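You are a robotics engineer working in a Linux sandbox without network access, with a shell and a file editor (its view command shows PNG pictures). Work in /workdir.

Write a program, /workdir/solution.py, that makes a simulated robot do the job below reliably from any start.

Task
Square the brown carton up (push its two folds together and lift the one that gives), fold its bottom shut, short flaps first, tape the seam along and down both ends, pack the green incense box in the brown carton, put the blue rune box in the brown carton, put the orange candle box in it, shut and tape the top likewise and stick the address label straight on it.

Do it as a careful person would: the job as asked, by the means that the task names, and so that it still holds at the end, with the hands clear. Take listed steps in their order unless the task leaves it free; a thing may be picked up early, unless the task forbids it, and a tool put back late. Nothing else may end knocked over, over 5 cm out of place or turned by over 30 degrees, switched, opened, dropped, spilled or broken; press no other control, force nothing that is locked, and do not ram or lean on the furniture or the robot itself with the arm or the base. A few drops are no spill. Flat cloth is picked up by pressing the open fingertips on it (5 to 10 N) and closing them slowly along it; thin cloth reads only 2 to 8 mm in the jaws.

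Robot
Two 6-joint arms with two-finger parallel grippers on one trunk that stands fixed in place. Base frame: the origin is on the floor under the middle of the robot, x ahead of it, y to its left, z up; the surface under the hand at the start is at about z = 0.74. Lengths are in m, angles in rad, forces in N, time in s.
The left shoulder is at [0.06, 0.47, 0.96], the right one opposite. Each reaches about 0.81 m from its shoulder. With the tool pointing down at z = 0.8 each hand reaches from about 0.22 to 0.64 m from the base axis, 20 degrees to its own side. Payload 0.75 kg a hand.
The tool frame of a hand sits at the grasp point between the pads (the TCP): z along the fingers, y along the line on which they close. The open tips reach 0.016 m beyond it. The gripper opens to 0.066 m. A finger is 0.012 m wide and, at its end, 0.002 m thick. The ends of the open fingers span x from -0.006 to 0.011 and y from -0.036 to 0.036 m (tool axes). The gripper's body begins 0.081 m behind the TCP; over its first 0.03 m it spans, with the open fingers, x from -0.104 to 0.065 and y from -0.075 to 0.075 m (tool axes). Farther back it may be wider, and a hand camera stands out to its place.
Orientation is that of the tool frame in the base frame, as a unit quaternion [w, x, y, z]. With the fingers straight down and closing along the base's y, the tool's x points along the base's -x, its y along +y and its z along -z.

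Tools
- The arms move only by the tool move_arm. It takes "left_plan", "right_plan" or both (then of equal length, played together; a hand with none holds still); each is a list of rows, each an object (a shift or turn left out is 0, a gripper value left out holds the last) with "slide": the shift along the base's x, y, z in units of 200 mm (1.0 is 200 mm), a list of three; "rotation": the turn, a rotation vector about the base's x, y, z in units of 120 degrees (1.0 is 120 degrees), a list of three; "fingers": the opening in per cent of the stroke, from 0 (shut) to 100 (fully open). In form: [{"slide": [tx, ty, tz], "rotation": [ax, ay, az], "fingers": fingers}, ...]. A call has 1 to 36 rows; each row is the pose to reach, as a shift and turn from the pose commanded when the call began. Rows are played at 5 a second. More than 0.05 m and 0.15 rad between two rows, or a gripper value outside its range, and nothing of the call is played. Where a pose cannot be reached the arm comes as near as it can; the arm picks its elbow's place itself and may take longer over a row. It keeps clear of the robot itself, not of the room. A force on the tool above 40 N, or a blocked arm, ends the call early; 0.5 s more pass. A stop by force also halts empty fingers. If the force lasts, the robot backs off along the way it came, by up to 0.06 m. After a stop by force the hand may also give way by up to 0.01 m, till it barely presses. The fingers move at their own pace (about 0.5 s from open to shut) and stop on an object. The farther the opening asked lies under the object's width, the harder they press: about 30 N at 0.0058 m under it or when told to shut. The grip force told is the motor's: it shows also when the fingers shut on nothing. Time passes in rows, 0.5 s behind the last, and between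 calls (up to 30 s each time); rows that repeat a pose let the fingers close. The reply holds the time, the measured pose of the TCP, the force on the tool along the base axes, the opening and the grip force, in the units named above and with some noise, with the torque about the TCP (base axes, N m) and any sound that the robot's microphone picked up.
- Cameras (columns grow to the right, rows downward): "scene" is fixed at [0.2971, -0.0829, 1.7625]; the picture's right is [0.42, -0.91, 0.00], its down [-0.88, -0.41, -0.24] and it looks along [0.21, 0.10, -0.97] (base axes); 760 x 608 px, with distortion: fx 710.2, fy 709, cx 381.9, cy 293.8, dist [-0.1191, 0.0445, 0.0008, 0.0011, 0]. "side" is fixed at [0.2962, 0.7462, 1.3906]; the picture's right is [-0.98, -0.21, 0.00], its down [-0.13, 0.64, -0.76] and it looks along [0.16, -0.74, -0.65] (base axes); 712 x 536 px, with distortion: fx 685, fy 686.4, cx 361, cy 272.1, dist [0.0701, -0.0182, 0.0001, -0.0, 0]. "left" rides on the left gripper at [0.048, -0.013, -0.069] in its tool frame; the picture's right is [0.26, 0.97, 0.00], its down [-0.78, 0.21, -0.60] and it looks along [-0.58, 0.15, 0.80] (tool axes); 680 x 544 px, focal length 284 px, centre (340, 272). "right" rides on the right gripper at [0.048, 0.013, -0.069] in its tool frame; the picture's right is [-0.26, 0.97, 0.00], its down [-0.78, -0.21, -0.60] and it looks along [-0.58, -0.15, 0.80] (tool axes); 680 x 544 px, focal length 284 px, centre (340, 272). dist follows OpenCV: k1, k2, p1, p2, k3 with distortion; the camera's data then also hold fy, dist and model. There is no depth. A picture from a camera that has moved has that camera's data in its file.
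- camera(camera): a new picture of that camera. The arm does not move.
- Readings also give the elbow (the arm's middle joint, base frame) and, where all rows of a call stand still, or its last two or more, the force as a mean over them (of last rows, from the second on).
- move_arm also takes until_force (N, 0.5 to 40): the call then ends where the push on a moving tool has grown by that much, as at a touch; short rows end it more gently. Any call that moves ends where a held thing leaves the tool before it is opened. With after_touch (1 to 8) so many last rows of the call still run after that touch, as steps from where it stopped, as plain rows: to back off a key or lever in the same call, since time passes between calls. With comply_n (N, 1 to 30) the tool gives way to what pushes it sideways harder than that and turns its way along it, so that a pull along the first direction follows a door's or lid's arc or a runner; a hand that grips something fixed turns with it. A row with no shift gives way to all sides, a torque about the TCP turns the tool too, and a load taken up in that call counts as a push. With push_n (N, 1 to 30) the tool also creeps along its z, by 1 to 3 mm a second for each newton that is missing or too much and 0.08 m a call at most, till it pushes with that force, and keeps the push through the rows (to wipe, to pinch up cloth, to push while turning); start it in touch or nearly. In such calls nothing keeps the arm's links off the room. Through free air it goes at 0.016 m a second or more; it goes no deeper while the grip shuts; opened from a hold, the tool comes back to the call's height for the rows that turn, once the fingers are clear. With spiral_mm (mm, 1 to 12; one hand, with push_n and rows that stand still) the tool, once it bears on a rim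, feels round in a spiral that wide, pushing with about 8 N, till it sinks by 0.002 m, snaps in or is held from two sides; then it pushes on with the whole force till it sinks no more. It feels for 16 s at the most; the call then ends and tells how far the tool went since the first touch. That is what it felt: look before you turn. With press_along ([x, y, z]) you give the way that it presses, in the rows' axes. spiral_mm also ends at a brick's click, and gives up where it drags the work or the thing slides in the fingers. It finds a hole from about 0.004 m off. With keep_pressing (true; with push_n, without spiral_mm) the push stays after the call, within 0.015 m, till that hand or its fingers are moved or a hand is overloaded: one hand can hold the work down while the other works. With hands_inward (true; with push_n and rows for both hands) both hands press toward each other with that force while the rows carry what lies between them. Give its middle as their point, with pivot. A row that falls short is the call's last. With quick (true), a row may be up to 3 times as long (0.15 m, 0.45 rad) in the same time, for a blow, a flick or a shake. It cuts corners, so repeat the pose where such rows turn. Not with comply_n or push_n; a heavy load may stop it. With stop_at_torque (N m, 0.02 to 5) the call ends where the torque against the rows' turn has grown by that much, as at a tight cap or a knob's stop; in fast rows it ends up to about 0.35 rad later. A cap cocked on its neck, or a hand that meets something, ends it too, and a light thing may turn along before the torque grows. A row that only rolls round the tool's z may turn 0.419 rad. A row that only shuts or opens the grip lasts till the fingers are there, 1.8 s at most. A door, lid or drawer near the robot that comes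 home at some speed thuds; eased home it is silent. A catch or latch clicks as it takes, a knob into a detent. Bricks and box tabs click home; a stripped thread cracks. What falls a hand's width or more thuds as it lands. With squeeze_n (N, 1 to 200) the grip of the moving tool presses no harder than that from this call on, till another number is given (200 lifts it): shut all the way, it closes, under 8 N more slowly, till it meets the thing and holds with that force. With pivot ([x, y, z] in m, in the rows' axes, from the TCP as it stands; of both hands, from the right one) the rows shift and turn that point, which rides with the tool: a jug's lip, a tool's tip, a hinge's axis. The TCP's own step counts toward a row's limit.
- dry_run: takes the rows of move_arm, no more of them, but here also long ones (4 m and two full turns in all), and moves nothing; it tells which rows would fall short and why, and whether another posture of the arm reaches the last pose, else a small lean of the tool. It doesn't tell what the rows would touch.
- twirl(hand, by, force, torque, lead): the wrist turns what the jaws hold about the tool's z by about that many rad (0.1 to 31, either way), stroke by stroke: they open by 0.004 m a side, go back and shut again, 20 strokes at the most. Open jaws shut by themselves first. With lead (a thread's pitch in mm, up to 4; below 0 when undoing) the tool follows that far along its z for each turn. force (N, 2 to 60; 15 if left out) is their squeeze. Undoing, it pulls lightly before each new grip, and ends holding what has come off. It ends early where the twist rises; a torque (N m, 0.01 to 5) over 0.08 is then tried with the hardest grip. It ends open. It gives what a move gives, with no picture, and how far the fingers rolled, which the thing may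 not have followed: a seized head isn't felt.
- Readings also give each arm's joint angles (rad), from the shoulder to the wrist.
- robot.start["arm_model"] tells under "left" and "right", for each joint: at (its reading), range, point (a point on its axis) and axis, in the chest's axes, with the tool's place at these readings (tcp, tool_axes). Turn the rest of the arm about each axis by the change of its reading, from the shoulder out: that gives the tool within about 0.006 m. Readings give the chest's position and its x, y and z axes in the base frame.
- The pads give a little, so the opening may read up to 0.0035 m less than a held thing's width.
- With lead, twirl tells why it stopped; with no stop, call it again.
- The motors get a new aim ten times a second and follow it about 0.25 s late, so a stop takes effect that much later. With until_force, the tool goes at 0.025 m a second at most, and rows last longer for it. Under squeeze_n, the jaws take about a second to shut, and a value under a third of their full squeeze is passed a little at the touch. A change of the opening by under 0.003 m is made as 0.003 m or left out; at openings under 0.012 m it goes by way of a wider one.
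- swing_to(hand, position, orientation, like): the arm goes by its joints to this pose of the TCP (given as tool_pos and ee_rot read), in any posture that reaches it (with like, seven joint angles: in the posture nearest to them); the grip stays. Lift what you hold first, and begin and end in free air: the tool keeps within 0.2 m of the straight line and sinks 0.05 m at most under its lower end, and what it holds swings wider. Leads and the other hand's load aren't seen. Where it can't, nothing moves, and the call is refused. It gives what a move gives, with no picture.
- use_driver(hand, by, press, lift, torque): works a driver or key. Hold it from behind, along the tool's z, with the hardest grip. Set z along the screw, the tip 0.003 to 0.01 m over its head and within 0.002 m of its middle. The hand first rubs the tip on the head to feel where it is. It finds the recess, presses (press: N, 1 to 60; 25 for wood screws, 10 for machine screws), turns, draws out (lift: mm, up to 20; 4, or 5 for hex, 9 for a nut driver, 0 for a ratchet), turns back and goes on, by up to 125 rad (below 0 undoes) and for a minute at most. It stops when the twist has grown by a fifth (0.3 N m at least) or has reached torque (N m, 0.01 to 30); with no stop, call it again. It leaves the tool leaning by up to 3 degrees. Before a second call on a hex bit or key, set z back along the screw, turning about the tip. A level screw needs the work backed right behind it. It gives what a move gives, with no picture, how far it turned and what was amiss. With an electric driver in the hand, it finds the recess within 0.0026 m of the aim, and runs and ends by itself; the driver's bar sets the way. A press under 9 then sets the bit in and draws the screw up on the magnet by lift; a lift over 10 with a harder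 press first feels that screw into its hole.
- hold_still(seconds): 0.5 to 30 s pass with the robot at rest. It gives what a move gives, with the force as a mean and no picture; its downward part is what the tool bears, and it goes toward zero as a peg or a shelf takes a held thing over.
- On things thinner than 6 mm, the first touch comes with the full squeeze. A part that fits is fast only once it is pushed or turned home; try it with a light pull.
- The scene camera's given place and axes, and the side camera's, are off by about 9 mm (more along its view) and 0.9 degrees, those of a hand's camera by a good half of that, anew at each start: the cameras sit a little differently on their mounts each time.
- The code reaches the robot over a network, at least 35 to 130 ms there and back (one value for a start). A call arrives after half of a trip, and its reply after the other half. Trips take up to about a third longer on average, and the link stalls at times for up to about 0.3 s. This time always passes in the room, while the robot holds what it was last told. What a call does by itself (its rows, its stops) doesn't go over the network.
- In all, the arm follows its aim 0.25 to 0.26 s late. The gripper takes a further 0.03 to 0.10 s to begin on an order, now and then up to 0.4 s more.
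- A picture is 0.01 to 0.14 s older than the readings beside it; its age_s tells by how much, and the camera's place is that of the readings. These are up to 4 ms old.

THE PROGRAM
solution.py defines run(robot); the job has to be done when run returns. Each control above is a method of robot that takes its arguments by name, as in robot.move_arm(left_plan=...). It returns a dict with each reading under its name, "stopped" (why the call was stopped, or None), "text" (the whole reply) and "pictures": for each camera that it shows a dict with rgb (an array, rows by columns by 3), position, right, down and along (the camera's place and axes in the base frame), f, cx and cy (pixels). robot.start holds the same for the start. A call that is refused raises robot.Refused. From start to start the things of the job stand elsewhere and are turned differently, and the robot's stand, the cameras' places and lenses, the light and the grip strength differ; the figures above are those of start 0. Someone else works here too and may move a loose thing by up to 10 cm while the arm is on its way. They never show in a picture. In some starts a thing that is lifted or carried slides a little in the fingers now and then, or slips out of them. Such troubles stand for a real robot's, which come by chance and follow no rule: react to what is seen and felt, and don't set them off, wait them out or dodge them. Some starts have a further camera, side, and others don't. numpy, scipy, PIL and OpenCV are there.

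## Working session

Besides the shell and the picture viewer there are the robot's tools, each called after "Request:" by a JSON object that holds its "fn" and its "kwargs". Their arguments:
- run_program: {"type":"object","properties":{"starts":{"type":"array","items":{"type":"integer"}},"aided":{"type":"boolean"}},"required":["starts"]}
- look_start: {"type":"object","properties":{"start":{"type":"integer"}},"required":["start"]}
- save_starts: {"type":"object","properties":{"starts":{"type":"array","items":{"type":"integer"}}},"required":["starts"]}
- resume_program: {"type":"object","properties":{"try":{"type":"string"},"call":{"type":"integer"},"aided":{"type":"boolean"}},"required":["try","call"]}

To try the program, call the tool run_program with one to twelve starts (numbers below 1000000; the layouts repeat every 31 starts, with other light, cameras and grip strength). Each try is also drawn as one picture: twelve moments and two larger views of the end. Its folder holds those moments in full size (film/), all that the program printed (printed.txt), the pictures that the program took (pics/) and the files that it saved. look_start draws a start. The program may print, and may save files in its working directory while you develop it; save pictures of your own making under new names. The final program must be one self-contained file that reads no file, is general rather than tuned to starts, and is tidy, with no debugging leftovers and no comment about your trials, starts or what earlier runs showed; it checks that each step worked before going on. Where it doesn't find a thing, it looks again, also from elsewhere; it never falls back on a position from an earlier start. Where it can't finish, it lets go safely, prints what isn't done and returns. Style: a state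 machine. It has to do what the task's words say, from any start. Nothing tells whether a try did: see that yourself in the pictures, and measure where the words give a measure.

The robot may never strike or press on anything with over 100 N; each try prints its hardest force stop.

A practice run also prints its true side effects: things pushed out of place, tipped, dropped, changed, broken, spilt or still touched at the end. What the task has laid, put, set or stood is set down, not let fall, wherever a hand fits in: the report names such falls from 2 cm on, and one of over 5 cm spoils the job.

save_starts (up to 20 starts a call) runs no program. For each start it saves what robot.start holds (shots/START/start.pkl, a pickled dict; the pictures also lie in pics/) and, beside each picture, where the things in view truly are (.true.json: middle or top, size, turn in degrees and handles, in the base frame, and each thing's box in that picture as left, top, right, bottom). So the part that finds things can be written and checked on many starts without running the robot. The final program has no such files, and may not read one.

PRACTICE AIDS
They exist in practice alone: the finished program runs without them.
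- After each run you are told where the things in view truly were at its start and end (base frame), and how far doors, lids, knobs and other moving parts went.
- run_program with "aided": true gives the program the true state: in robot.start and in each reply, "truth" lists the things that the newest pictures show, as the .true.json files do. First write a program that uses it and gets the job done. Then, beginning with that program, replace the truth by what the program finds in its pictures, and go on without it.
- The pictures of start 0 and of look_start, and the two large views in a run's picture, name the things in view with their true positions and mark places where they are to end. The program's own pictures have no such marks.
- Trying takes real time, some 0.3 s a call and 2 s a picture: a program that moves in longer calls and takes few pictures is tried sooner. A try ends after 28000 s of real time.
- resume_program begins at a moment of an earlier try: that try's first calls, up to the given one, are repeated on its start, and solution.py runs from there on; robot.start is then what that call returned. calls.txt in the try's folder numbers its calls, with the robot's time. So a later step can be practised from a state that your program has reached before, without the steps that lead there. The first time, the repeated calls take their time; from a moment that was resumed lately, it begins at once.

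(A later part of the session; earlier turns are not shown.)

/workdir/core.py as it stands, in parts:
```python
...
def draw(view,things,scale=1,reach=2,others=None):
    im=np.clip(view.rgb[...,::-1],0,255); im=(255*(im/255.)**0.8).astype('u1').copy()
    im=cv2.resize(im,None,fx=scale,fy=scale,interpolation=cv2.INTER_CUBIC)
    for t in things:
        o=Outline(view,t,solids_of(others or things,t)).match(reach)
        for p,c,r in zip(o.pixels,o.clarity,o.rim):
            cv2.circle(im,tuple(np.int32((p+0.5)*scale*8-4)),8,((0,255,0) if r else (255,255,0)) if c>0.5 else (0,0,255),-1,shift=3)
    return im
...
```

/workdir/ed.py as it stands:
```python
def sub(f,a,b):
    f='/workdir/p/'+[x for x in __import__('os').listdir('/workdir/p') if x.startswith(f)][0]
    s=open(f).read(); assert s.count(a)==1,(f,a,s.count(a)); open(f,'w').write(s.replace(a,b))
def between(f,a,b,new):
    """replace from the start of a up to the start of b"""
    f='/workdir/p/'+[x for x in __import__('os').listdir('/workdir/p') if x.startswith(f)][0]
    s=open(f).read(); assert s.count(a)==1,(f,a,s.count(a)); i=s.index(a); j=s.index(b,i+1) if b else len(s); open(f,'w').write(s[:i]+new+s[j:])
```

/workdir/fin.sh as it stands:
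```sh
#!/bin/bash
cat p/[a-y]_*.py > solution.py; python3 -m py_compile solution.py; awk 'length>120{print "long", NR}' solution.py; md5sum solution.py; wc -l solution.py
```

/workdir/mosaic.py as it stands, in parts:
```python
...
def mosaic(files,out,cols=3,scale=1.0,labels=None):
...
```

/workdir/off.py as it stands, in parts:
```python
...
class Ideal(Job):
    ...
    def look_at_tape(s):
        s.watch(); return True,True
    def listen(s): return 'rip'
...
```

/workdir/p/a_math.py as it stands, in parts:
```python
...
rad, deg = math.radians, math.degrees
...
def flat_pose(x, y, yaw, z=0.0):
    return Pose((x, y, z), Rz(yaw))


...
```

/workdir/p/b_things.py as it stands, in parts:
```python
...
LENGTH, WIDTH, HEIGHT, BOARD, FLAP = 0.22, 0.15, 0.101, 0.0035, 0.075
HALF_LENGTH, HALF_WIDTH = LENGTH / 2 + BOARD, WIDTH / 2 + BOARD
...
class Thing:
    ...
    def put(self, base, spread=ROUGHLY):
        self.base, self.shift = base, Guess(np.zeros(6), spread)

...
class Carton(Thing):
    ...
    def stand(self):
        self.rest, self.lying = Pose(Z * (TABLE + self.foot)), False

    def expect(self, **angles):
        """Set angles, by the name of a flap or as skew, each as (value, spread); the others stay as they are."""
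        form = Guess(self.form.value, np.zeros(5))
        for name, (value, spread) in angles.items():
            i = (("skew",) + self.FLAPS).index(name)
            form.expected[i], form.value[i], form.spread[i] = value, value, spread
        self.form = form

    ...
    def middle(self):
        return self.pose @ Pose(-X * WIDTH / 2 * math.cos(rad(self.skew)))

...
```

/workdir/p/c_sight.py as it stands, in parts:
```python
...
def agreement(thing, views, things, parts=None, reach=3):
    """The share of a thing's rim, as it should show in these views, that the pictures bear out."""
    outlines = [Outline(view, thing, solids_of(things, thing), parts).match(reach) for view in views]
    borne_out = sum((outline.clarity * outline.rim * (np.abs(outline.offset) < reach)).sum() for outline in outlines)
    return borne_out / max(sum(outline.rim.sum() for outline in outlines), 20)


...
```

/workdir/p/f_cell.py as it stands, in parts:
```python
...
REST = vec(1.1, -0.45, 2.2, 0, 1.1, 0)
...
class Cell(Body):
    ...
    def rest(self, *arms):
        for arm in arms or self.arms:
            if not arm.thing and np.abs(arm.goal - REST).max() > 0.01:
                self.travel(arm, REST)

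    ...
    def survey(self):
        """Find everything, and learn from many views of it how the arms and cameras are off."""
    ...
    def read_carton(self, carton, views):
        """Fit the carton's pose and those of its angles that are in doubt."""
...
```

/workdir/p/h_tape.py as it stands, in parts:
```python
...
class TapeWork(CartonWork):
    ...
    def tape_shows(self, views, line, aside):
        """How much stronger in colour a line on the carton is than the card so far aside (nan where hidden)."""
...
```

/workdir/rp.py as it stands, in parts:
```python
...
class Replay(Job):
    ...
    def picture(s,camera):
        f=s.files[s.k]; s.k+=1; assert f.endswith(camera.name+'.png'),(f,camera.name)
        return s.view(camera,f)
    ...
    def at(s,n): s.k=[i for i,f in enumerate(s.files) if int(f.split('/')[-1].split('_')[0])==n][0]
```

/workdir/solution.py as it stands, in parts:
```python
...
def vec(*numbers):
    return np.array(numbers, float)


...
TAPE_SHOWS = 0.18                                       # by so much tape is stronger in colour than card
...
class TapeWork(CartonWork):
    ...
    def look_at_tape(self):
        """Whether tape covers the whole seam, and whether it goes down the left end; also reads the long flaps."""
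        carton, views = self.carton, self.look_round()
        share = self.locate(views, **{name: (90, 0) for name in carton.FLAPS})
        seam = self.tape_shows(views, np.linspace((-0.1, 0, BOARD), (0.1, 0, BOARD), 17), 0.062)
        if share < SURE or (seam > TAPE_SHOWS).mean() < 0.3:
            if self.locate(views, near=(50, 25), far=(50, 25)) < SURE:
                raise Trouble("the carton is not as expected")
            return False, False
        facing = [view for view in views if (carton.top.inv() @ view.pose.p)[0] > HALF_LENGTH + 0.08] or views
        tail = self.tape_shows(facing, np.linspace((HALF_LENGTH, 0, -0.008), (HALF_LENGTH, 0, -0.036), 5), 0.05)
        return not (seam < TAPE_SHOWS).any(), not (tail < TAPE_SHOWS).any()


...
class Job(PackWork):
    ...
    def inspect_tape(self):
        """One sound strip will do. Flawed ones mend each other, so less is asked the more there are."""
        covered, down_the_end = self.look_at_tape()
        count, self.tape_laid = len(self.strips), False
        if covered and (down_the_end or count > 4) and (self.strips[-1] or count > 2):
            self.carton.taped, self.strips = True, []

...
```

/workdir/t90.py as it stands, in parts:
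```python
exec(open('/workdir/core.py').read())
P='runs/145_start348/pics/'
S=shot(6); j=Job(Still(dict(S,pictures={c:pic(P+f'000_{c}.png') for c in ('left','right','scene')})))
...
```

View /workdir/v/m1.png

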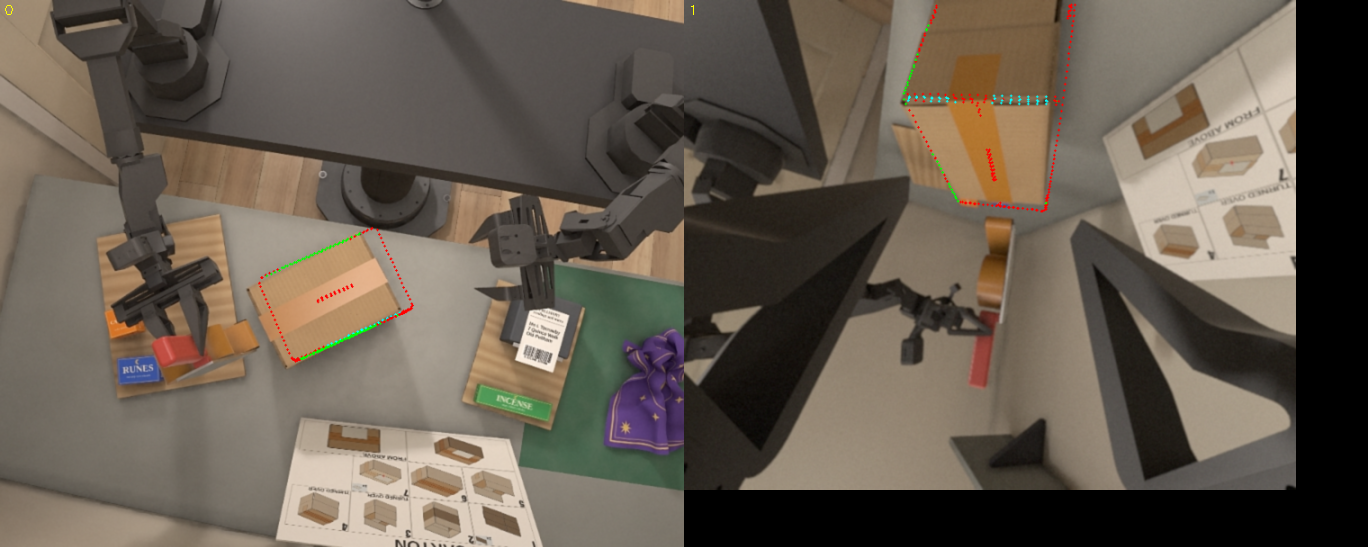

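```bash
cd /workdir && sed -n 135,300p p/c_sight.py
```

```text
        self.local = np.vstack([points for points, _ in edges])
        along = np.vstack([directions @ solids[i].pose.R.T for i, (_, directions) in zip(parts, edges)])
        points = self.points(solids)
        solids = solids + list(others)

        def cast(targets):
            hits = [solid.hit(pose.p, unit(targets - pose.p)) for solid in solids]
            first, index = np.argmin([depth for depth, _ in hits], axis=0), np.arange(len(targets))
            return (np.array([depth for depth, _ in hits])[first, index], np.array([n for _, n in hits])[first, index],
                    first)

        reach = np.linalg.norm(points - pose.p, axis=1)
        seen = view.shows(points, pose) & (cast(points)[0] > reach - 0.0015)
        self.keep(seen)
        points, along, reach = points[seen], along[seen], reach[seen]
        aside = unit(np.cross(points - pose.p, along)) * (reach * 1.2 / view.focal[0])[:, None]
        (depth_a, normal_a, solid_a), (depth_b, normal_b, solid_b) = cast(points + aside), cast(points - aside)
        colours, own = np.array([str(solid.colour) for solid in solids]), len(solids) - len(others)
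        mine_a, mine_b = [np.isfinite(depth) & (first < own) & (colours[first] == colours[self.part])
                          for depth, first in ((depth_a, solid_a), (depth_b, solid_b))]
        step_in_depth = np.abs(np.minimum(depth_a, 9) - np.minimum(depth_b, 9)) > 0.012
        real = (mine_a != mine_b) | (mine_a & (step_in_depth | (np.abs((normal_a * normal_b).sum(1)) < 0.9)))
        self.keep(real)
        self.pixels, self.rim = view.project(points[real], pose), (mine_a != mine_b)[real]
        tangent = unit(view.project(points[real] + along[real] * 0.001, pose) - self.pixels)
        self.normal = tangent[:, ::-1] * (1, -1)
        outward = view.project((points + aside * np.where(mine_a, -1, 1)[:, None])[real], pose) - self.pixels
        self.normal *= np.sign((self.normal * outward).sum(1))[:, None]
        self.colour, self.zoom = colours[self.part], np.maximum(1, view.focal[0] / 950 / reach[real])
        self.offset = self.clarity = np.zeros(len(self.pixels))

    def keep(self, which):
        self.part, self.local = self.part[which], self.local[which]

    def points(self, solids):
        R, p = np.array([solid.pose.R for solid in solids]), np.array([solid.pose.p for solid in solids])
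        return (R[self.part] @ self.local[..., None])[..., 0] + p[self.part]

    def match(self, reach):
        """Look across each edge for a step that has the thing's colour on its inner side.

        The reach either way is in pixels or, where the edge is near the camera, in millimetres.
        """
        if not len(self.pixels):
            return self
        reach = reach * self.zoom[:, None]
        steps = np.arange(-math.ceil(reach.max()) - 3, math.ceil(reach.max()) + 4)
        line = self.pixels[:, None] + self.normal[:, None] * steps[:, None]
        side = (self.normal[:, ::-1] * (1, -1))[:, None]
        profile = sum(View.sample(self.view.rgb, line + side * shift) for shift in (-1.5, 0, 1.5)) / 3
        change = profile[:, 2:] - profile[:, :-2]
        grey = change.mean(axis=2, keepdims=True)
        edge = np.sqrt(grey[..., 0] ** 2 + 2.5 * ((change - grey) ** 2).sum(axis=2))
        member, deeper = np.zeros((2,) + line.shape[:2])
        for colour in set(self.colour):
            which = self.colour == colour
            member[which] = self.view.has(colour, line[which])
            if colour in PRINTED:
                deeper[which] = self.view.has(colour, line[which] - 3 * self.normal[which, None])
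        inner, outer, here = np.maximum(member, 0.6 * deeper)[:, :-6], member[:, 6:], edge[:, 2:-2]
        gate = np.where(self.rim[:, None], (0.1 + 0.9 * inner) * (1 - 0.7 * outer),
                        0.1 + 0.5 * np.maximum(inner, outer))
        peak = (here >= edge[:, 1:-3]) & (here >= edge[:, 3:-1])
        near = np.exp(-0.5 * (steps[3:-3] / reach) ** 2) * (abs(steps[3:-3]) < reach + 1)
        merit = peak * gate * here / (here + 10) * near
        best, index = merit.argmax(1), np.arange(len(merit))
        before, top, after = (edge[index, best + k] for k in (1, 2, 3))
        self.offset = steps[3:-3][best] + np.clip(0.5 * (after - before) / (2 * top - before - after + 1e-6), -0.5, 0.5)
        self.offset, self.clarity = self.offset / self.zoom, soft(merit[index, best] - 0.14, 0.14)
        return self

    def misses(self, points):
        return ((self.view.project(points) - self.pixels) * self.normal).sum(1) / self.zoom - self.offset


def solids_of(things, but=None):
    return [solid for thing in things if thing is not but for solid in thing.solids()]


def fit(sought, views, things, reaches, calibrate=False):
    """Adjust the sought things till their edges lie on those in the pictures, looking ever less far for these.

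    The other things may hide parts of them. To calibrate is to adjust the arms and cameras along with them.
    """
    guesses = dict.fromkeys(guess for owner in sought + (views if calibrate else []) for guess in owner.guesses())
    sightings = list(itertools.product(views, sought))
    free = [(guess, i) for guess in guesses for i in np.flatnonzero(guess.spread)]
    spread = np.array([guess.spread[i] for guess, i in free])
    for reach in reaches:
        others = {thing: solids_of(things, thing) for thing in sought}
        outlines = [Outline(view, thing, others[thing]).match(reach) for view, thing in sightings]
        outlines = [outline for outline in outlines if len(outline.pixels) > 5]
        sightings = [(outline.view, outline.thing) for outline in outlines]
        if not outlines:
            return
        trust = np.concatenate([o.clarity * (o.rim | (reach <= 6)) / (1 + len(o.pixels) / 60) for o in outlines])

        points = [outline.points(outline.thing.solids()) for outline in outlines]
        errors, columns = [outline.misses(p) for outline, p in zip(outlines, points)], []
        for guess, i in free:
            guess.value[i] += guess.spread[i] * 1e-3
            moved = {thing: thing.solids() for thing in {o.thing for o in outlines} if guess in thing.guesses()}
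            columns.append(np.concatenate([o.misses(o.points(moved[o.thing])) if o.thing in moved else
                                           o.misses(p) if guess in o.view.guesses() else error
                                           for o, p, error in zip(outlines, points, errors)]))
            guess.value[i] -= guess.spread[i] * 1e-3
        error, move = np.concatenate(errors), np.zeros(len(free))
        J = (np.array(columns) - error).T * 1e3
        stray = np.array([guess.value[i] - guess.expected[i] for guess, i in free]) / spread
        for scale in np.geomspace(reach, max(0.7, reach / 5), 6):
            weight = trust / (1 + ((error + J @ move) / scale) ** 2) ** 2 / max(1.0, reach / 3) ** 2
            move = -np.linalg.solve(J.T @ (J * weight[:, None]) + np.eye(len(free)), J.T @ (weight * error) + stray)
        for (guess, i), change in zip(free, move * spread):
            guess.value[i] += change


def agreement(thing, views, things, parts=None, reach=3):
    """The share of a thing's rim, as it should show in these views, that the pictures bear out."""
    outlines = [Outline(view, thing, solids_of(things, thing), parts).match(reach) for view in views]
    borne_out = sum((outline.clarity * outline.rim * (np.abs(outline.offset) < reach)).sum() for outline in outlines)
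    return borne_out / max(sum(outline.rim.sum() for outline in outlines), 20)


def showing(thing, views, things, parts=None):
    """A score for comparing guesses: it grows with each edge point that is found and falls with each that is not."""
    outlines = [Outline(view, thing, solids_of(things, thing), parts).match(5) for view in views]
    return sum(((o.clarity * np.exp(-(o.offset / 6) ** 2) - 0.35) * (0.6 + 0.4 * o.rim)).sum() for o in outlines)


def from_above(view, middle, half, z, cell):
    """The points of a level square, rows along x and columns along y, and their pixels."""
    ticks = np.arange(-round(half / cell), round(half / cell) + 1) * cell
    points = np.stack(np.broadcast_arrays(middle[0] + ticks[:, None], middle[1] + ticks, z), -1)
    return points, view.project(points)


def table_edge(view, cell=0.005):
    """How far ahead of the robot the grey of the table begins."""
    points, pixels = from_above(view, (0.3, 0), 0.6, TABLE, cell)
    grey, shown = view.has("grey", pixels), view.shows(points)
    rise = ((grey[4:] - grey[:-4]) * shown[4:] * shown[:-4]).sum(1)
    ahead = points[2:-2, 0, 0]
    return ahead[np.argmax(np.convolve(rise, np.ones(3), "same") * (ahead > 0.17) * (ahead < 0.43))]


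def candidates(thing, view, around, reach, yaws, others, edge, count=3, cell=0.004):
    """Ground poses within reach of a point at which the thing's colours best cover those of the picture.

    What other solids cover, or lies off the table's edge, counts neither way.
    """
    solids = [solid.placed(thing.rest) for solid in thing.shape() if solid.colour]
    corners = [solid.corners() for solid in solids]
    pivot = np.vstack(corners).mean(0) * (1, 1, 0)
    level, eye = np.vstack(corners)[:, 2].mean(), view.pose.p
    size = max(np.linalg.norm((points - pivot)[:, :2], axis=1).max() for points in corners) * 1.4 + 0.03
    points, pixels = from_above(view, around, reach + size, level, cell)
    free = np.ones(view.light.shape, np.uint8)
    for solid in others:
        cv2.fillConvexPoly(free, cv2.convexHull(np.int32(view.project(solid.corners()))), 0)
    on_table = points[..., 0] + (points[..., 0] - eye[0]) * (level - TABLE) / (eye[2] - level) > edge
    shown = view.shows(points) * on_table * View.sample(free, pixels)
    side, colours = 2 * round(size / cell) + 1, [solid.colour for solid in solids]
    maps = {colour: (shown * (2 * view.has(colour, pixels) - 1)).astype(np.float32) for colour in colours}
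    scores = []
    for yaw in yaws:
        stamp = np.zeros((side, side), np.uint8)
```

```bash
cd /workdir && export OMP_NUM_THREADS=1 OPENBLAS_NUM_THREADS=1 && cat > t91.py <<'E'
exec(open('/workdir/rp.py').read())
j=Replay('runs/145_start348'); j.rest(); j.survey(); print('survey used',j.k,j.files[j.k-1]); print(np.degrees(j.left.offsets.value),np.degrees(j.right.offsets.value),j.scene.error.value,j.scene.grey,j.left.camera.grey)
c=j.carton; c.stand(); c.put(flat_pose(0.458,-0.085,rad(124))); c.expect(skew=(90,0),**{n:(90,0) for n in c.FLAPS}); c.form.value=c.form.expected.copy()
j.things.remove(j.gun); j.right.read=REST.copy(); ims=[]
for n in (293,347,401,498,550):
    j.at(n); views=[j.picture(j.left.camera),j.picture(j.scene)][::-1]
    share=j.read_carton(c,views)
    print(n,round(share,2),[round(agreement(c,[v],j.things),2) for v in views],c.middle.p,j.left.read)
    for v in views:
        print('  seam',np.round(j.tape_shows([v],np.linspace((-0.1,0,BOARD),(0.1,0,BOARD),17),0.062),2))
        print('  tail',np.round(j.tape_shows([v],np.linspace((HALF_LENGTH,0,-0.008),(HALF_LENGTH,0,-0.036),5),0.05),2))
        if n==401: ims.append(draw(v,[c],2)[(400,0)[v is views[1]]:,380:][:500,:640])
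mosaic(ims,'v/m1.png',2,0.9)
E
time python3 t91.py
```

```text
survey used 23 runs/145_start348/pics/063_scene.png
[ 0.1485  0.0496 -0.1233 -0.6078  0.8979  2.0699] [ 0.375   0.2003  0.4259 -1.016  -1.0813 -0.7307] [ 0.005   0.0009 -0.0131 -0.001  -0.007   0.0032] [113.1478 105.771   94.3615] [119.5872 113.8747 102.3532]
293 0.61 [np.float64(0.9), np.float64(0.16)] [ 0.4539 -0.0702  0.8663] [ 0.6141 -0.0237  1.6346  0.481   1.0604 -0.8603]
  seam [ 0.1   0.09  0.07  0.05  0.03  0.02 -0.   -0.02 -0.04 -0.05 -0.06 -0.06 -0.07 -0.07 -0.06 -0.06 -0.04]
  tail [-0.02  0.01  0.03  0.04  0.05]
  seam [ 0.13  0.44 -0.02  0.61  0.68  0.69  0.71  0.7   0.69  0.66  0.65  0.66  0.65  0.65  0.65  0.67  0.65]
  tail [0.62 0.53 0.6  0.63 0.6 ]
347 0.48 [np.float64(0.65), np.float64(0.27)] [ 0.4509 -0.0645  0.8663] [ 0.6152 -0.0236  1.6228  0.4779  1.0656 -0.8566]
  seam [ 0.11  0.08  0.05  0.04  0.02 -0.   -0.02 -0.03 -0.04 -0.05 -0.06 -0.07 -0.07 -0.06 -0.06 -0.12 -0.35]
  tail [ 0. -0. -0. -0. -0.]
  seam [0.03 0.43 0.7  0.68 0.71 0.69 0.69 0.65 0.67 0.65 0.64 0.65 0.67 0.66 0.67 0.65 0.64]
  tail [0.55 0.55 0.51 0.5  0.52]
401 0.54 [np.float64(0.66), np.float64(0.34)] [ 0.4551 -0.0715  0.8663] [ 0.6232  0.0242  1.5768  0.4751  1.0649 -0.8497]
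  seam [ 0.12  0.1   0.08  0.05  0.04  0.01 -0.   -0.02 -0.03 -0.04 -0.05 -0.06 -0.07 -0.06 -0.06 -0.06 -0.34]
  tail [-0. -0.  0.  0.  0.]
  seam [0.08 0.18 0.71 0.66 0.7  0.68 0.65 0.65 0.63 0.64 0.63 0.63 0.67 0.67 0.67 0.65 0.65]
  tail [0.54 0.54 0.55 0.53 0.53]
498 0.55 [np.float64(0.65), np.float64(0.4)] [ 0.464  -0.0841  0.8663] [ 0.6323  0.0474  1.5487  0.4655  1.0596 -0.8351]
  seam [ 0.14  0.12  0.1   0.08  0.06  0.03  0.01 -0.   -0.01 -0.03 -0.04 -0.05 -0.06 -0.07 -0.07 -0.08 -0.35]
  tail [-0. -0. -0. -0. -0.]
  seam [-0.22  0.26  0.73  0.71  0.71  0.71  0.67  0.67  0.67  0.66  0.69  0.7   0.7   0.67  0.69  0.66  0.67]
  tail [0.57 0.57 0.54 0.57 0.57]
550 0.54 [np.float64(0.65), np.float64(0.34)] [ 0.4678 -0.0879  0.8663] [ 0.6386  0.0928  1.4907  0.4651  1.0726 -0.8283]
  seam [ 0.16  0.13  0.11  0.09  0.06  0.04  0.02  0.01 -0.01 -0.02 -0.04 -0.05 -0.06 -0.06 -0.07 -0.08 -0.35]
  tail [-0.01 -0.01 -0.01 -0.01 -0.01]
  seam [-0.21  0.27  0.64  0.67  0.65  0.66  0.67  0.64  0.65  0.7   0.68  0.66  0.69  0.67  0.66  0.68  0.67]
  tail [0.59 0.57 0.59 0.6  0.56]
real	0m23.889s
user	0m23.360s
sys	0m0.340s
```

View /workdir/v/m1.png

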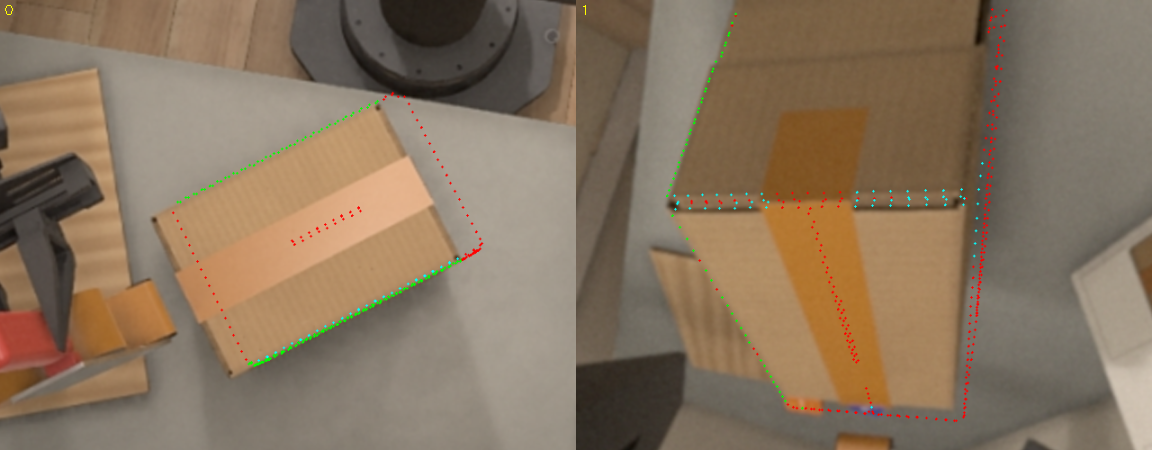

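```bash
cd /workdir && export OMP_NUM_THREADS=1 OPENBLAS_NUM_THREADS=1 && sed -i 's/j.right.read=REST.copy(); ims=\[\]/j.right.read=REST.copy(); ims=[]; j.left.goal=vec(0.6,0,1.6,-2.6,-1,2.2)/' t91.py && time python3 t91.py
```

```text
survey used 23 runs/145_start348/pics/063_scene.png
[ 0.1485  0.0496 -0.1233 -0.6078  0.8979  2.0699] [ 0.375   0.2003  0.4259 -1.016  -1.0813 -0.7307] [ 0.005   0.0009 -0.0131 -0.001  -0.007   0.0032] [113.1478 105.771   94.3615] [119.5872 113.8747 102.3532]
293 0.89 [np.float64(0.9), np.float64(0.87)] [ 0.4534 -0.0699  0.8663] [ 0.6141 -0.0237  1.6346 -2.6606 -1.0604  2.2813]
  seam [ 0.1   0.09  0.07  0.05  0.03  0.01 -0.   -0.02 -0.04 -0.05 -0.06 -0.07 -0.07 -0.07 -0.06 -0.06 -0.04]
  tail [-0.02  0.02  0.04  0.06  0.07]
  seam [0.1  0.65 0.68 0.68 0.68 0.68 0.66 0.66 0.67 0.64 0.68 0.66 0.65 0.67 0.64 0.65 0.63]
  tail [0.57 0.55 0.5  0.52 0.54]
347 0.88 [np.float64(0.9), np.float64(0.87)] [ 0.4641 -0.0828  0.8663] [ 0.6152 -0.0236  1.6228 -2.6637 -1.0656  2.285 ]
  seam [ 0.13  0.12  0.1   0.07  0.05  0.03  0.01 -0.01 -0.02 -0.03 -0.05 -0.06 -0.07 -0.07 -0.07 -0.07 -0.06]
  tail [0.02 0.06 0.08 0.11 0.12]
  seam [0.15 0.67 0.7  0.71 0.68 0.67 0.67 0.64 0.68 0.66 0.67 0.67 0.68 0.66 0.65 0.66 0.63]
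  tail [0.53 0.54 0.55 0.56 0.52]
401 0.89 [np.float64(0.9), np.float64(0.88)] [ 0.4673 -0.088   0.8663] [ 0.6232  0.0242  1.5768 -2.6665 -1.0649  2.2918]
  seam [ 0.14  0.13  0.11  0.08  0.07  0.04  0.03  0.   -0.01 -0.02 -0.04 -0.05 -0.06 -0.07 -0.07 -0.07 -0.06]
  tail [0.01 0.03 0.05 0.07 0.08]
  seam [0.08 0.68 0.66 0.67 0.67 0.65 0.65 0.66 0.65 0.64 0.63 0.64 0.65 0.66 0.65 0.68 0.64]
  tail [0.59 0.56 0.56 0.56 0.53]
498 0.89 [np.float64(0.9), np.float64(0.88)] [ 0.4766 -0.1007  0.8663] [ 0.6323  0.0474  1.5487 -2.6761 -1.0596  2.3065]
  seam [ 0.16  0.15  0.14  0.11  0.09  0.07  0.05  0.03  0.01 -0.01 -0.02 -0.04 -0.05 -0.05 -0.06 -0.07 -0.07]
  tail [0.02 0.04 0.06 0.08 0.09]
  seam [0.11 0.7  0.67 0.71 0.71 0.69 0.65 0.68 0.69 0.68 0.67 0.68 0.7  0.66 0.68 0.68 0.67]
  tail [0.57 0.58 0.57 0.56 0.57]
550 0.89 [np.float64(0.89), np.float64(0.87)] [ 0.4804 -0.1047  0.8663] [ 0.6386  0.0928  1.4907 -2.6765 -1.0726  2.3133]
  seam [ 0.18  0.17  0.15  0.12  0.1   0.08  0.06  0.04  0.02  0.   -0.01 -0.03 -0.04 -0.05 -0.06 -0.07 -0.07]
  tail [0.   0.02 0.04 0.05 0.06]
  seam [0.09 0.63 0.65 0.66 0.65 0.66 0.68 0.64 0.69 0.68 0.67 0.67 0.67 0.68 0.65 0.66 0.65]
  tail [0.6  0.59 0.57 0.58 0.61]
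real	0m23.315s
user	0m22.876s
sys	0m0.318s
```

View /workdir/v/m1.png

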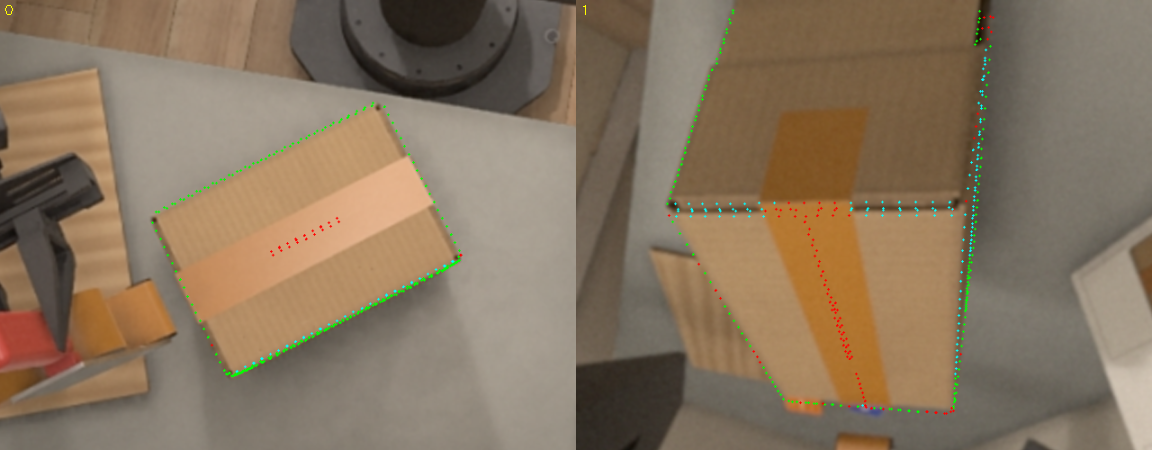

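```bash
cd /workdir && grep -h "INSPECT_TAPE" runs/1[0-4]*/log.txt | grep -o "[#.?]\{17\}-\?[0-9.]* [#.?]\{5\}" | sed 's/-\?[0-9]\.[0-9][0-9]//' | sort | uniq -c | sort -rn | head -20; grep -h "INSPECT_TAPE" runs/1[0-4]*/log.txt | grep -o "[#.?]\{17\}-\?[0-9]\.[0-9][0-9]" | cut -c18- | sort -n | head -12 | tr '\n' ' '; echo;  grep -h "INSPECT_TAPE" runs/1[0-4]*/log.txt | grep -o " [#.?]\{5\}-\?[0-9]\.[0-9][0-9]" | cut -c7- | sort -n | head -12 | tr '\n' ' '; grep -n "HALF_LENGTH.*=" p/b_things.py | head -3; grep -n "^LENGTH\|^BOARD" p/b_things.py; for d in runs/145_start*; do echo $d $(ls $d/pics | grep -c png) $(tail -1 $d/calls.txt); done
```

```text
    118 ################# #####
      5 #########........ .....
      4 ################# .....
      4 ################# ##...
      2 .########........ .....
      2 .################ #####
      1 .#######......... .....
      1 #.....########### #####
-0.13 -0.01 -0.01 -0.01 -0.01 -0.01 -0.01 -0.01 -0.01 -0.01 0.15 0.18 
-0.03 -0.03 -0.02 -0.02 -0.01 -0.01 -0.01 -0.01 0.00 0.00 0.01 0.02 7:HALF_LENGTH, HALF_WIDTH = LENGTH / 2 + BOARD, WIDTH / 2 + BOARD
6:LENGTH, WIDTH, HEIGHT, BOARD, FLAP = 0.22, 0.15, 0.101, 0.0035, 0.075
runs/145_start341 193 680 1235.4 s move_arm
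runs/145_start342 195 723 1243.9 s move_arm
runs/145_start343 195 697 1290.0 s move_arm
runs/145_start344 198 697 1260.3 s move_arm
runs/145_start345 199 709 1270.0 s move_arm
runs/145_start346 197 691 1231.3 s move_arm
runs/145_start347 198 719 1289.7 s move_arm
runs/145_start348 230 932 1745.8 s move_arm
```

```bash
cd /workdir && grep -B1 -A1 "INSPECT_TAPE \(\.\|#\.\)" runs/1[0-4]*/log.txt | cut -c1-150 | head -40
```

```text
runs/103_start157/log.txt-276 TAPE rg0.74/11(-2,2,-2) rg0.59/11(-2,2,-2) cf0.79 FLAWED M (454,-69,866) h124 90 90 90 90 90 | T d(-3,1,0) dh0.3 tilt0 9
runs/103_start157/log.txt:338 INSPECT_TAPE .#######.........-0.01 .....-0.03 M (455,-70,866) h124 90 90 90 90 90 | T d(-2,-0,0) dh0.4 tilt0 90 90 90 9
runs/103_start157/log.txt-341 TAPE rg0.77/11(-0,3,-1) rg0.58/11(-1,2,-3) cf0.89 FLAWED M (454,-70,866) h124 90 90 90 90 90 | T d(-6,5,1) dh0.0 tilt0 9
runs/103_start157/log.txt:400 INSPECT_TAPE .########........-0.01 .....-0.03 M (457,-75,866) h125 90 90 90 90 90 | T d(-2,0,1) dh0.4 tilt0 90 90 90 90
runs/103_start157/log.txt-403 TAPE rg0.75/11(-1,6,-3) cf0.88 FLAWED M (456,-75,866) h125 90 90 90 90 90 | T d(-6,6,1) dh-0.1 tilt0 90 90 90 90 90 / -0
runs/103_start157/log.txt:451 INSPECT_TAPE .########........-0.01 .....-0.02 M (460,-81,866) h125 90 90 90 90 90 | T d(-2,-0,1) dh0.6 tilt0 90 90 90 9
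runs/103_start157/log.txt-454 PUT_GUN tr0.92 M (460,-81,866) h125 90 90 90 90 90 | T d(-2,-0,0) dh0.6 tilt0 90 90 90 90 90 / -0 1 0 8
--
runs/107_start186/log.txt-210 TAPE rg0.76/6(-3,4,-1) cf0.85 OK M (455,-69,866) h124 90 90 90 90 90 | T d(-4,4,0) dh0.1 tilt0 90 90 90 90 90 / 0 -0 0 0
runs/107_start186/log.txt:269 INSPECT_TAPE .################0.15 #####0.51 M (455,-71,866) h125 90 90 90 90 90 | T d(-4,2,0) dh1.0 tilt0 90 90 90 90 9
runs/107_start186/log.txt-272 TAPE rg0.80/7(-3,7,-0) cf0.85 OK M (454,-71,866) h124 90 90 90 90 90 | T d(-12,10,0) dh-0.8 tilt0 90 90 90 90 90 / 0 -0 
runs/107_start186/log.txt:325 INSPECT_TAPE .################0.18 #####0.54 M (461,-78,866) h126 90 90 90 90 90 | T d(-5,3,0) dh1.0 tilt0 90 90 90 90 9
runs/107_start186/log.txt-328 TAPE rg0.80/7(-3,7,-3) cf0.85 OK M (462,-78,866) h125 90 90 90 90 90 | T d(-8,5,0) dh0.2 tilt0 90 90 90 90 90 / 0 -0 0 2
--
runs/113_start228/log.txt-596 TAPE rg0.83/16(-5,1,-4) cf0.92 FLAWED M (455,-67,793) h123 90 90 90 90 90 | T d(4,14,1) dh-1.8 tilt1 90 87 87 49 52 / 90
runs/113_start228/log.txt:656 INSPECT_TAPE .................-0.13 M (447,-76,793) h124 90 90 90 51 53 | T d(-3,5,1) dh0.4 tilt0 90 87 87 49 52 / 90 90
runs/113_start228/log.txt-659 TAPE rg0.84/11(-0,2,-5) rg0.63/10(-2,1,-4) cf0.95 OK M (447,-76,793) h124 90 90 90 90 90 | T d(-4,6,1) dh0.2 tilt0 90 90
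--
runs/123_start245/log.txt-360 TAPE rg0.62/17(-2,2,-2) rg0.55/16(-1,-1,-3) cf0.89 FLAWED M (453,-68,866) h124 90 90 90 90 90 | T d(-14,15,0) dh-3.2 til
runs/123_start245/log.txt:425 INSPECT_TAPE #.....###########-0.01 #####0.65 M (463,-84,866) h127 90 90 90 90 90 | T d(-4,-1,0) dh-0.1 tilt0 90 90 90 9
runs/123_start245/log.txt-428 TAPE rg0.68/16(-6,-0,-1) rg0.54/15(-4,-2,-3) cf0.89 OK M (463,-84,866) h127 90 90 90 90 90 | T d(-7,6,1) dh-0.9 tilt0 90
```

```bash
cd /workdir && export OMP_NUM_THREADS=1 OPENBLAS_NUM_THREADS=1 && cat > e1.py <<'E'
from ed import *
sub('h_','''        """Whether tape covers the whole seam, and whether it goes down the left end; also reads the long flaps."""
''','''        """At how many places the seam seems bare, and whether tape goes down the left end; also reads the long flaps.

        The seam's last bit on the right is passed over, as from the left hand it blurs with what lies behind it.
        """
''')
sub('h_','np.linspace((-0.1, 0, BOARD), (0.1, 0, BOARD), 17)','np.linspace((-0.085, 0, BOARD), (0.1, 0, BOARD), 16)')
sub('h_','''            return False, False
''','''            return len(seam), False
''')
sub('h_','return not (seam < TAPE_SHOWS).any(), not','return (seam < TAPE_SHOWS).sum(), not')
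sub('j_','''        covered, down_the_end = self.look_at_tape()
''','''        bare, down_the_end = self.look_at_tape()
''')
sub('j_','if covered and (down_the_end','if bare <= np.clip(count - 3, 0, 2) and (down_the_end')
E
python3 e1.py && sed -i 's/s.watch(); return True,True/s.watch(); return 0,True/' off.py && cat > t92.py <<'E'
exec(open('/workdir/rp.py').read())
j=Replay('runs/145_start348'); j.rest(); j.survey()
c=j.carton; c.stand(); c.put(flat_pose(0.458,-0.075,rad(124))); c.expect(skew=(90,0),**{n:(90,0) for n in c.FLAPS}); c.form.value=c.form.expected.copy()
j.things.remove(j.gun); j.right.read=REST.copy(); j.left.goal=vec(0.6,0,1.6,-2.6,-1,2.2)
j.look_round=lambda:[j.picture(j.left.camera),j.picture(j.scene)][::-1]
for n in (293,347,401,498,550):
    j.at(n); print(n,j.look_at_tape()); j.at(n); j.strips=[True]; c.taped=False; j.inspect_tape(); print(c.taped)
E
python3 t92.py && ./fin.sh && cp solution.py old/solution_146.py && diff old/solution_145.py solution.py
```

```text
293 (np.int64(0), True)
True
347 (np.int64(0), True)
True
401 (np.int64(0), True)
True
498 (np.int64(0), True)
True
550 (np.int64(0), True)
True
adc185869d31899a31791c31f3cce4ae  solution.py
2885 solution.py
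2371c2371,2374
<         """Whether tape covers the whole seam, and whether it goes down the left end; also reads the long flaps."""
---
>         """At how many places the seam seems bare, and whether tape goes down the left end; also reads the long flaps.
> 
>         The seam's last bit on the right is passed over, as from the left hand it blurs with what lies behind it.
>         """
2374c2377
<         seam = self.tape_shows(views, np.linspace((-0.1, 0, BOARD), (0.1, 0, BOARD), 17), 0.062)
---
>         seam = self.tape_shows(views, np.linspace((-0.085, 0, BOARD), (0.1, 0, BOARD), 16), 0.062)
2378c2381
<             return False, False
---
>             return len(seam), False
2381c2384
<         return not (seam < TAPE_SHOWS).any(), not (tail < TAPE_SHOWS).any()
---
>         return (seam < TAPE_SHOWS).sum(), not (tail < TAPE_SHOWS).any()
2824c2827
<         covered, down_the_end = self.look_at_tape()
---
>         bare, down_the_end = self.look_at_tape()
2826c2829
<         if covered and (down_the_end or count > 4) and (self.strips[-1] or count > 2):
---
>         if bare <= np.clip(count - 3, 0, 2) and (down_the_end or count > 4) and (self.strips[-1] or count > 2):
```

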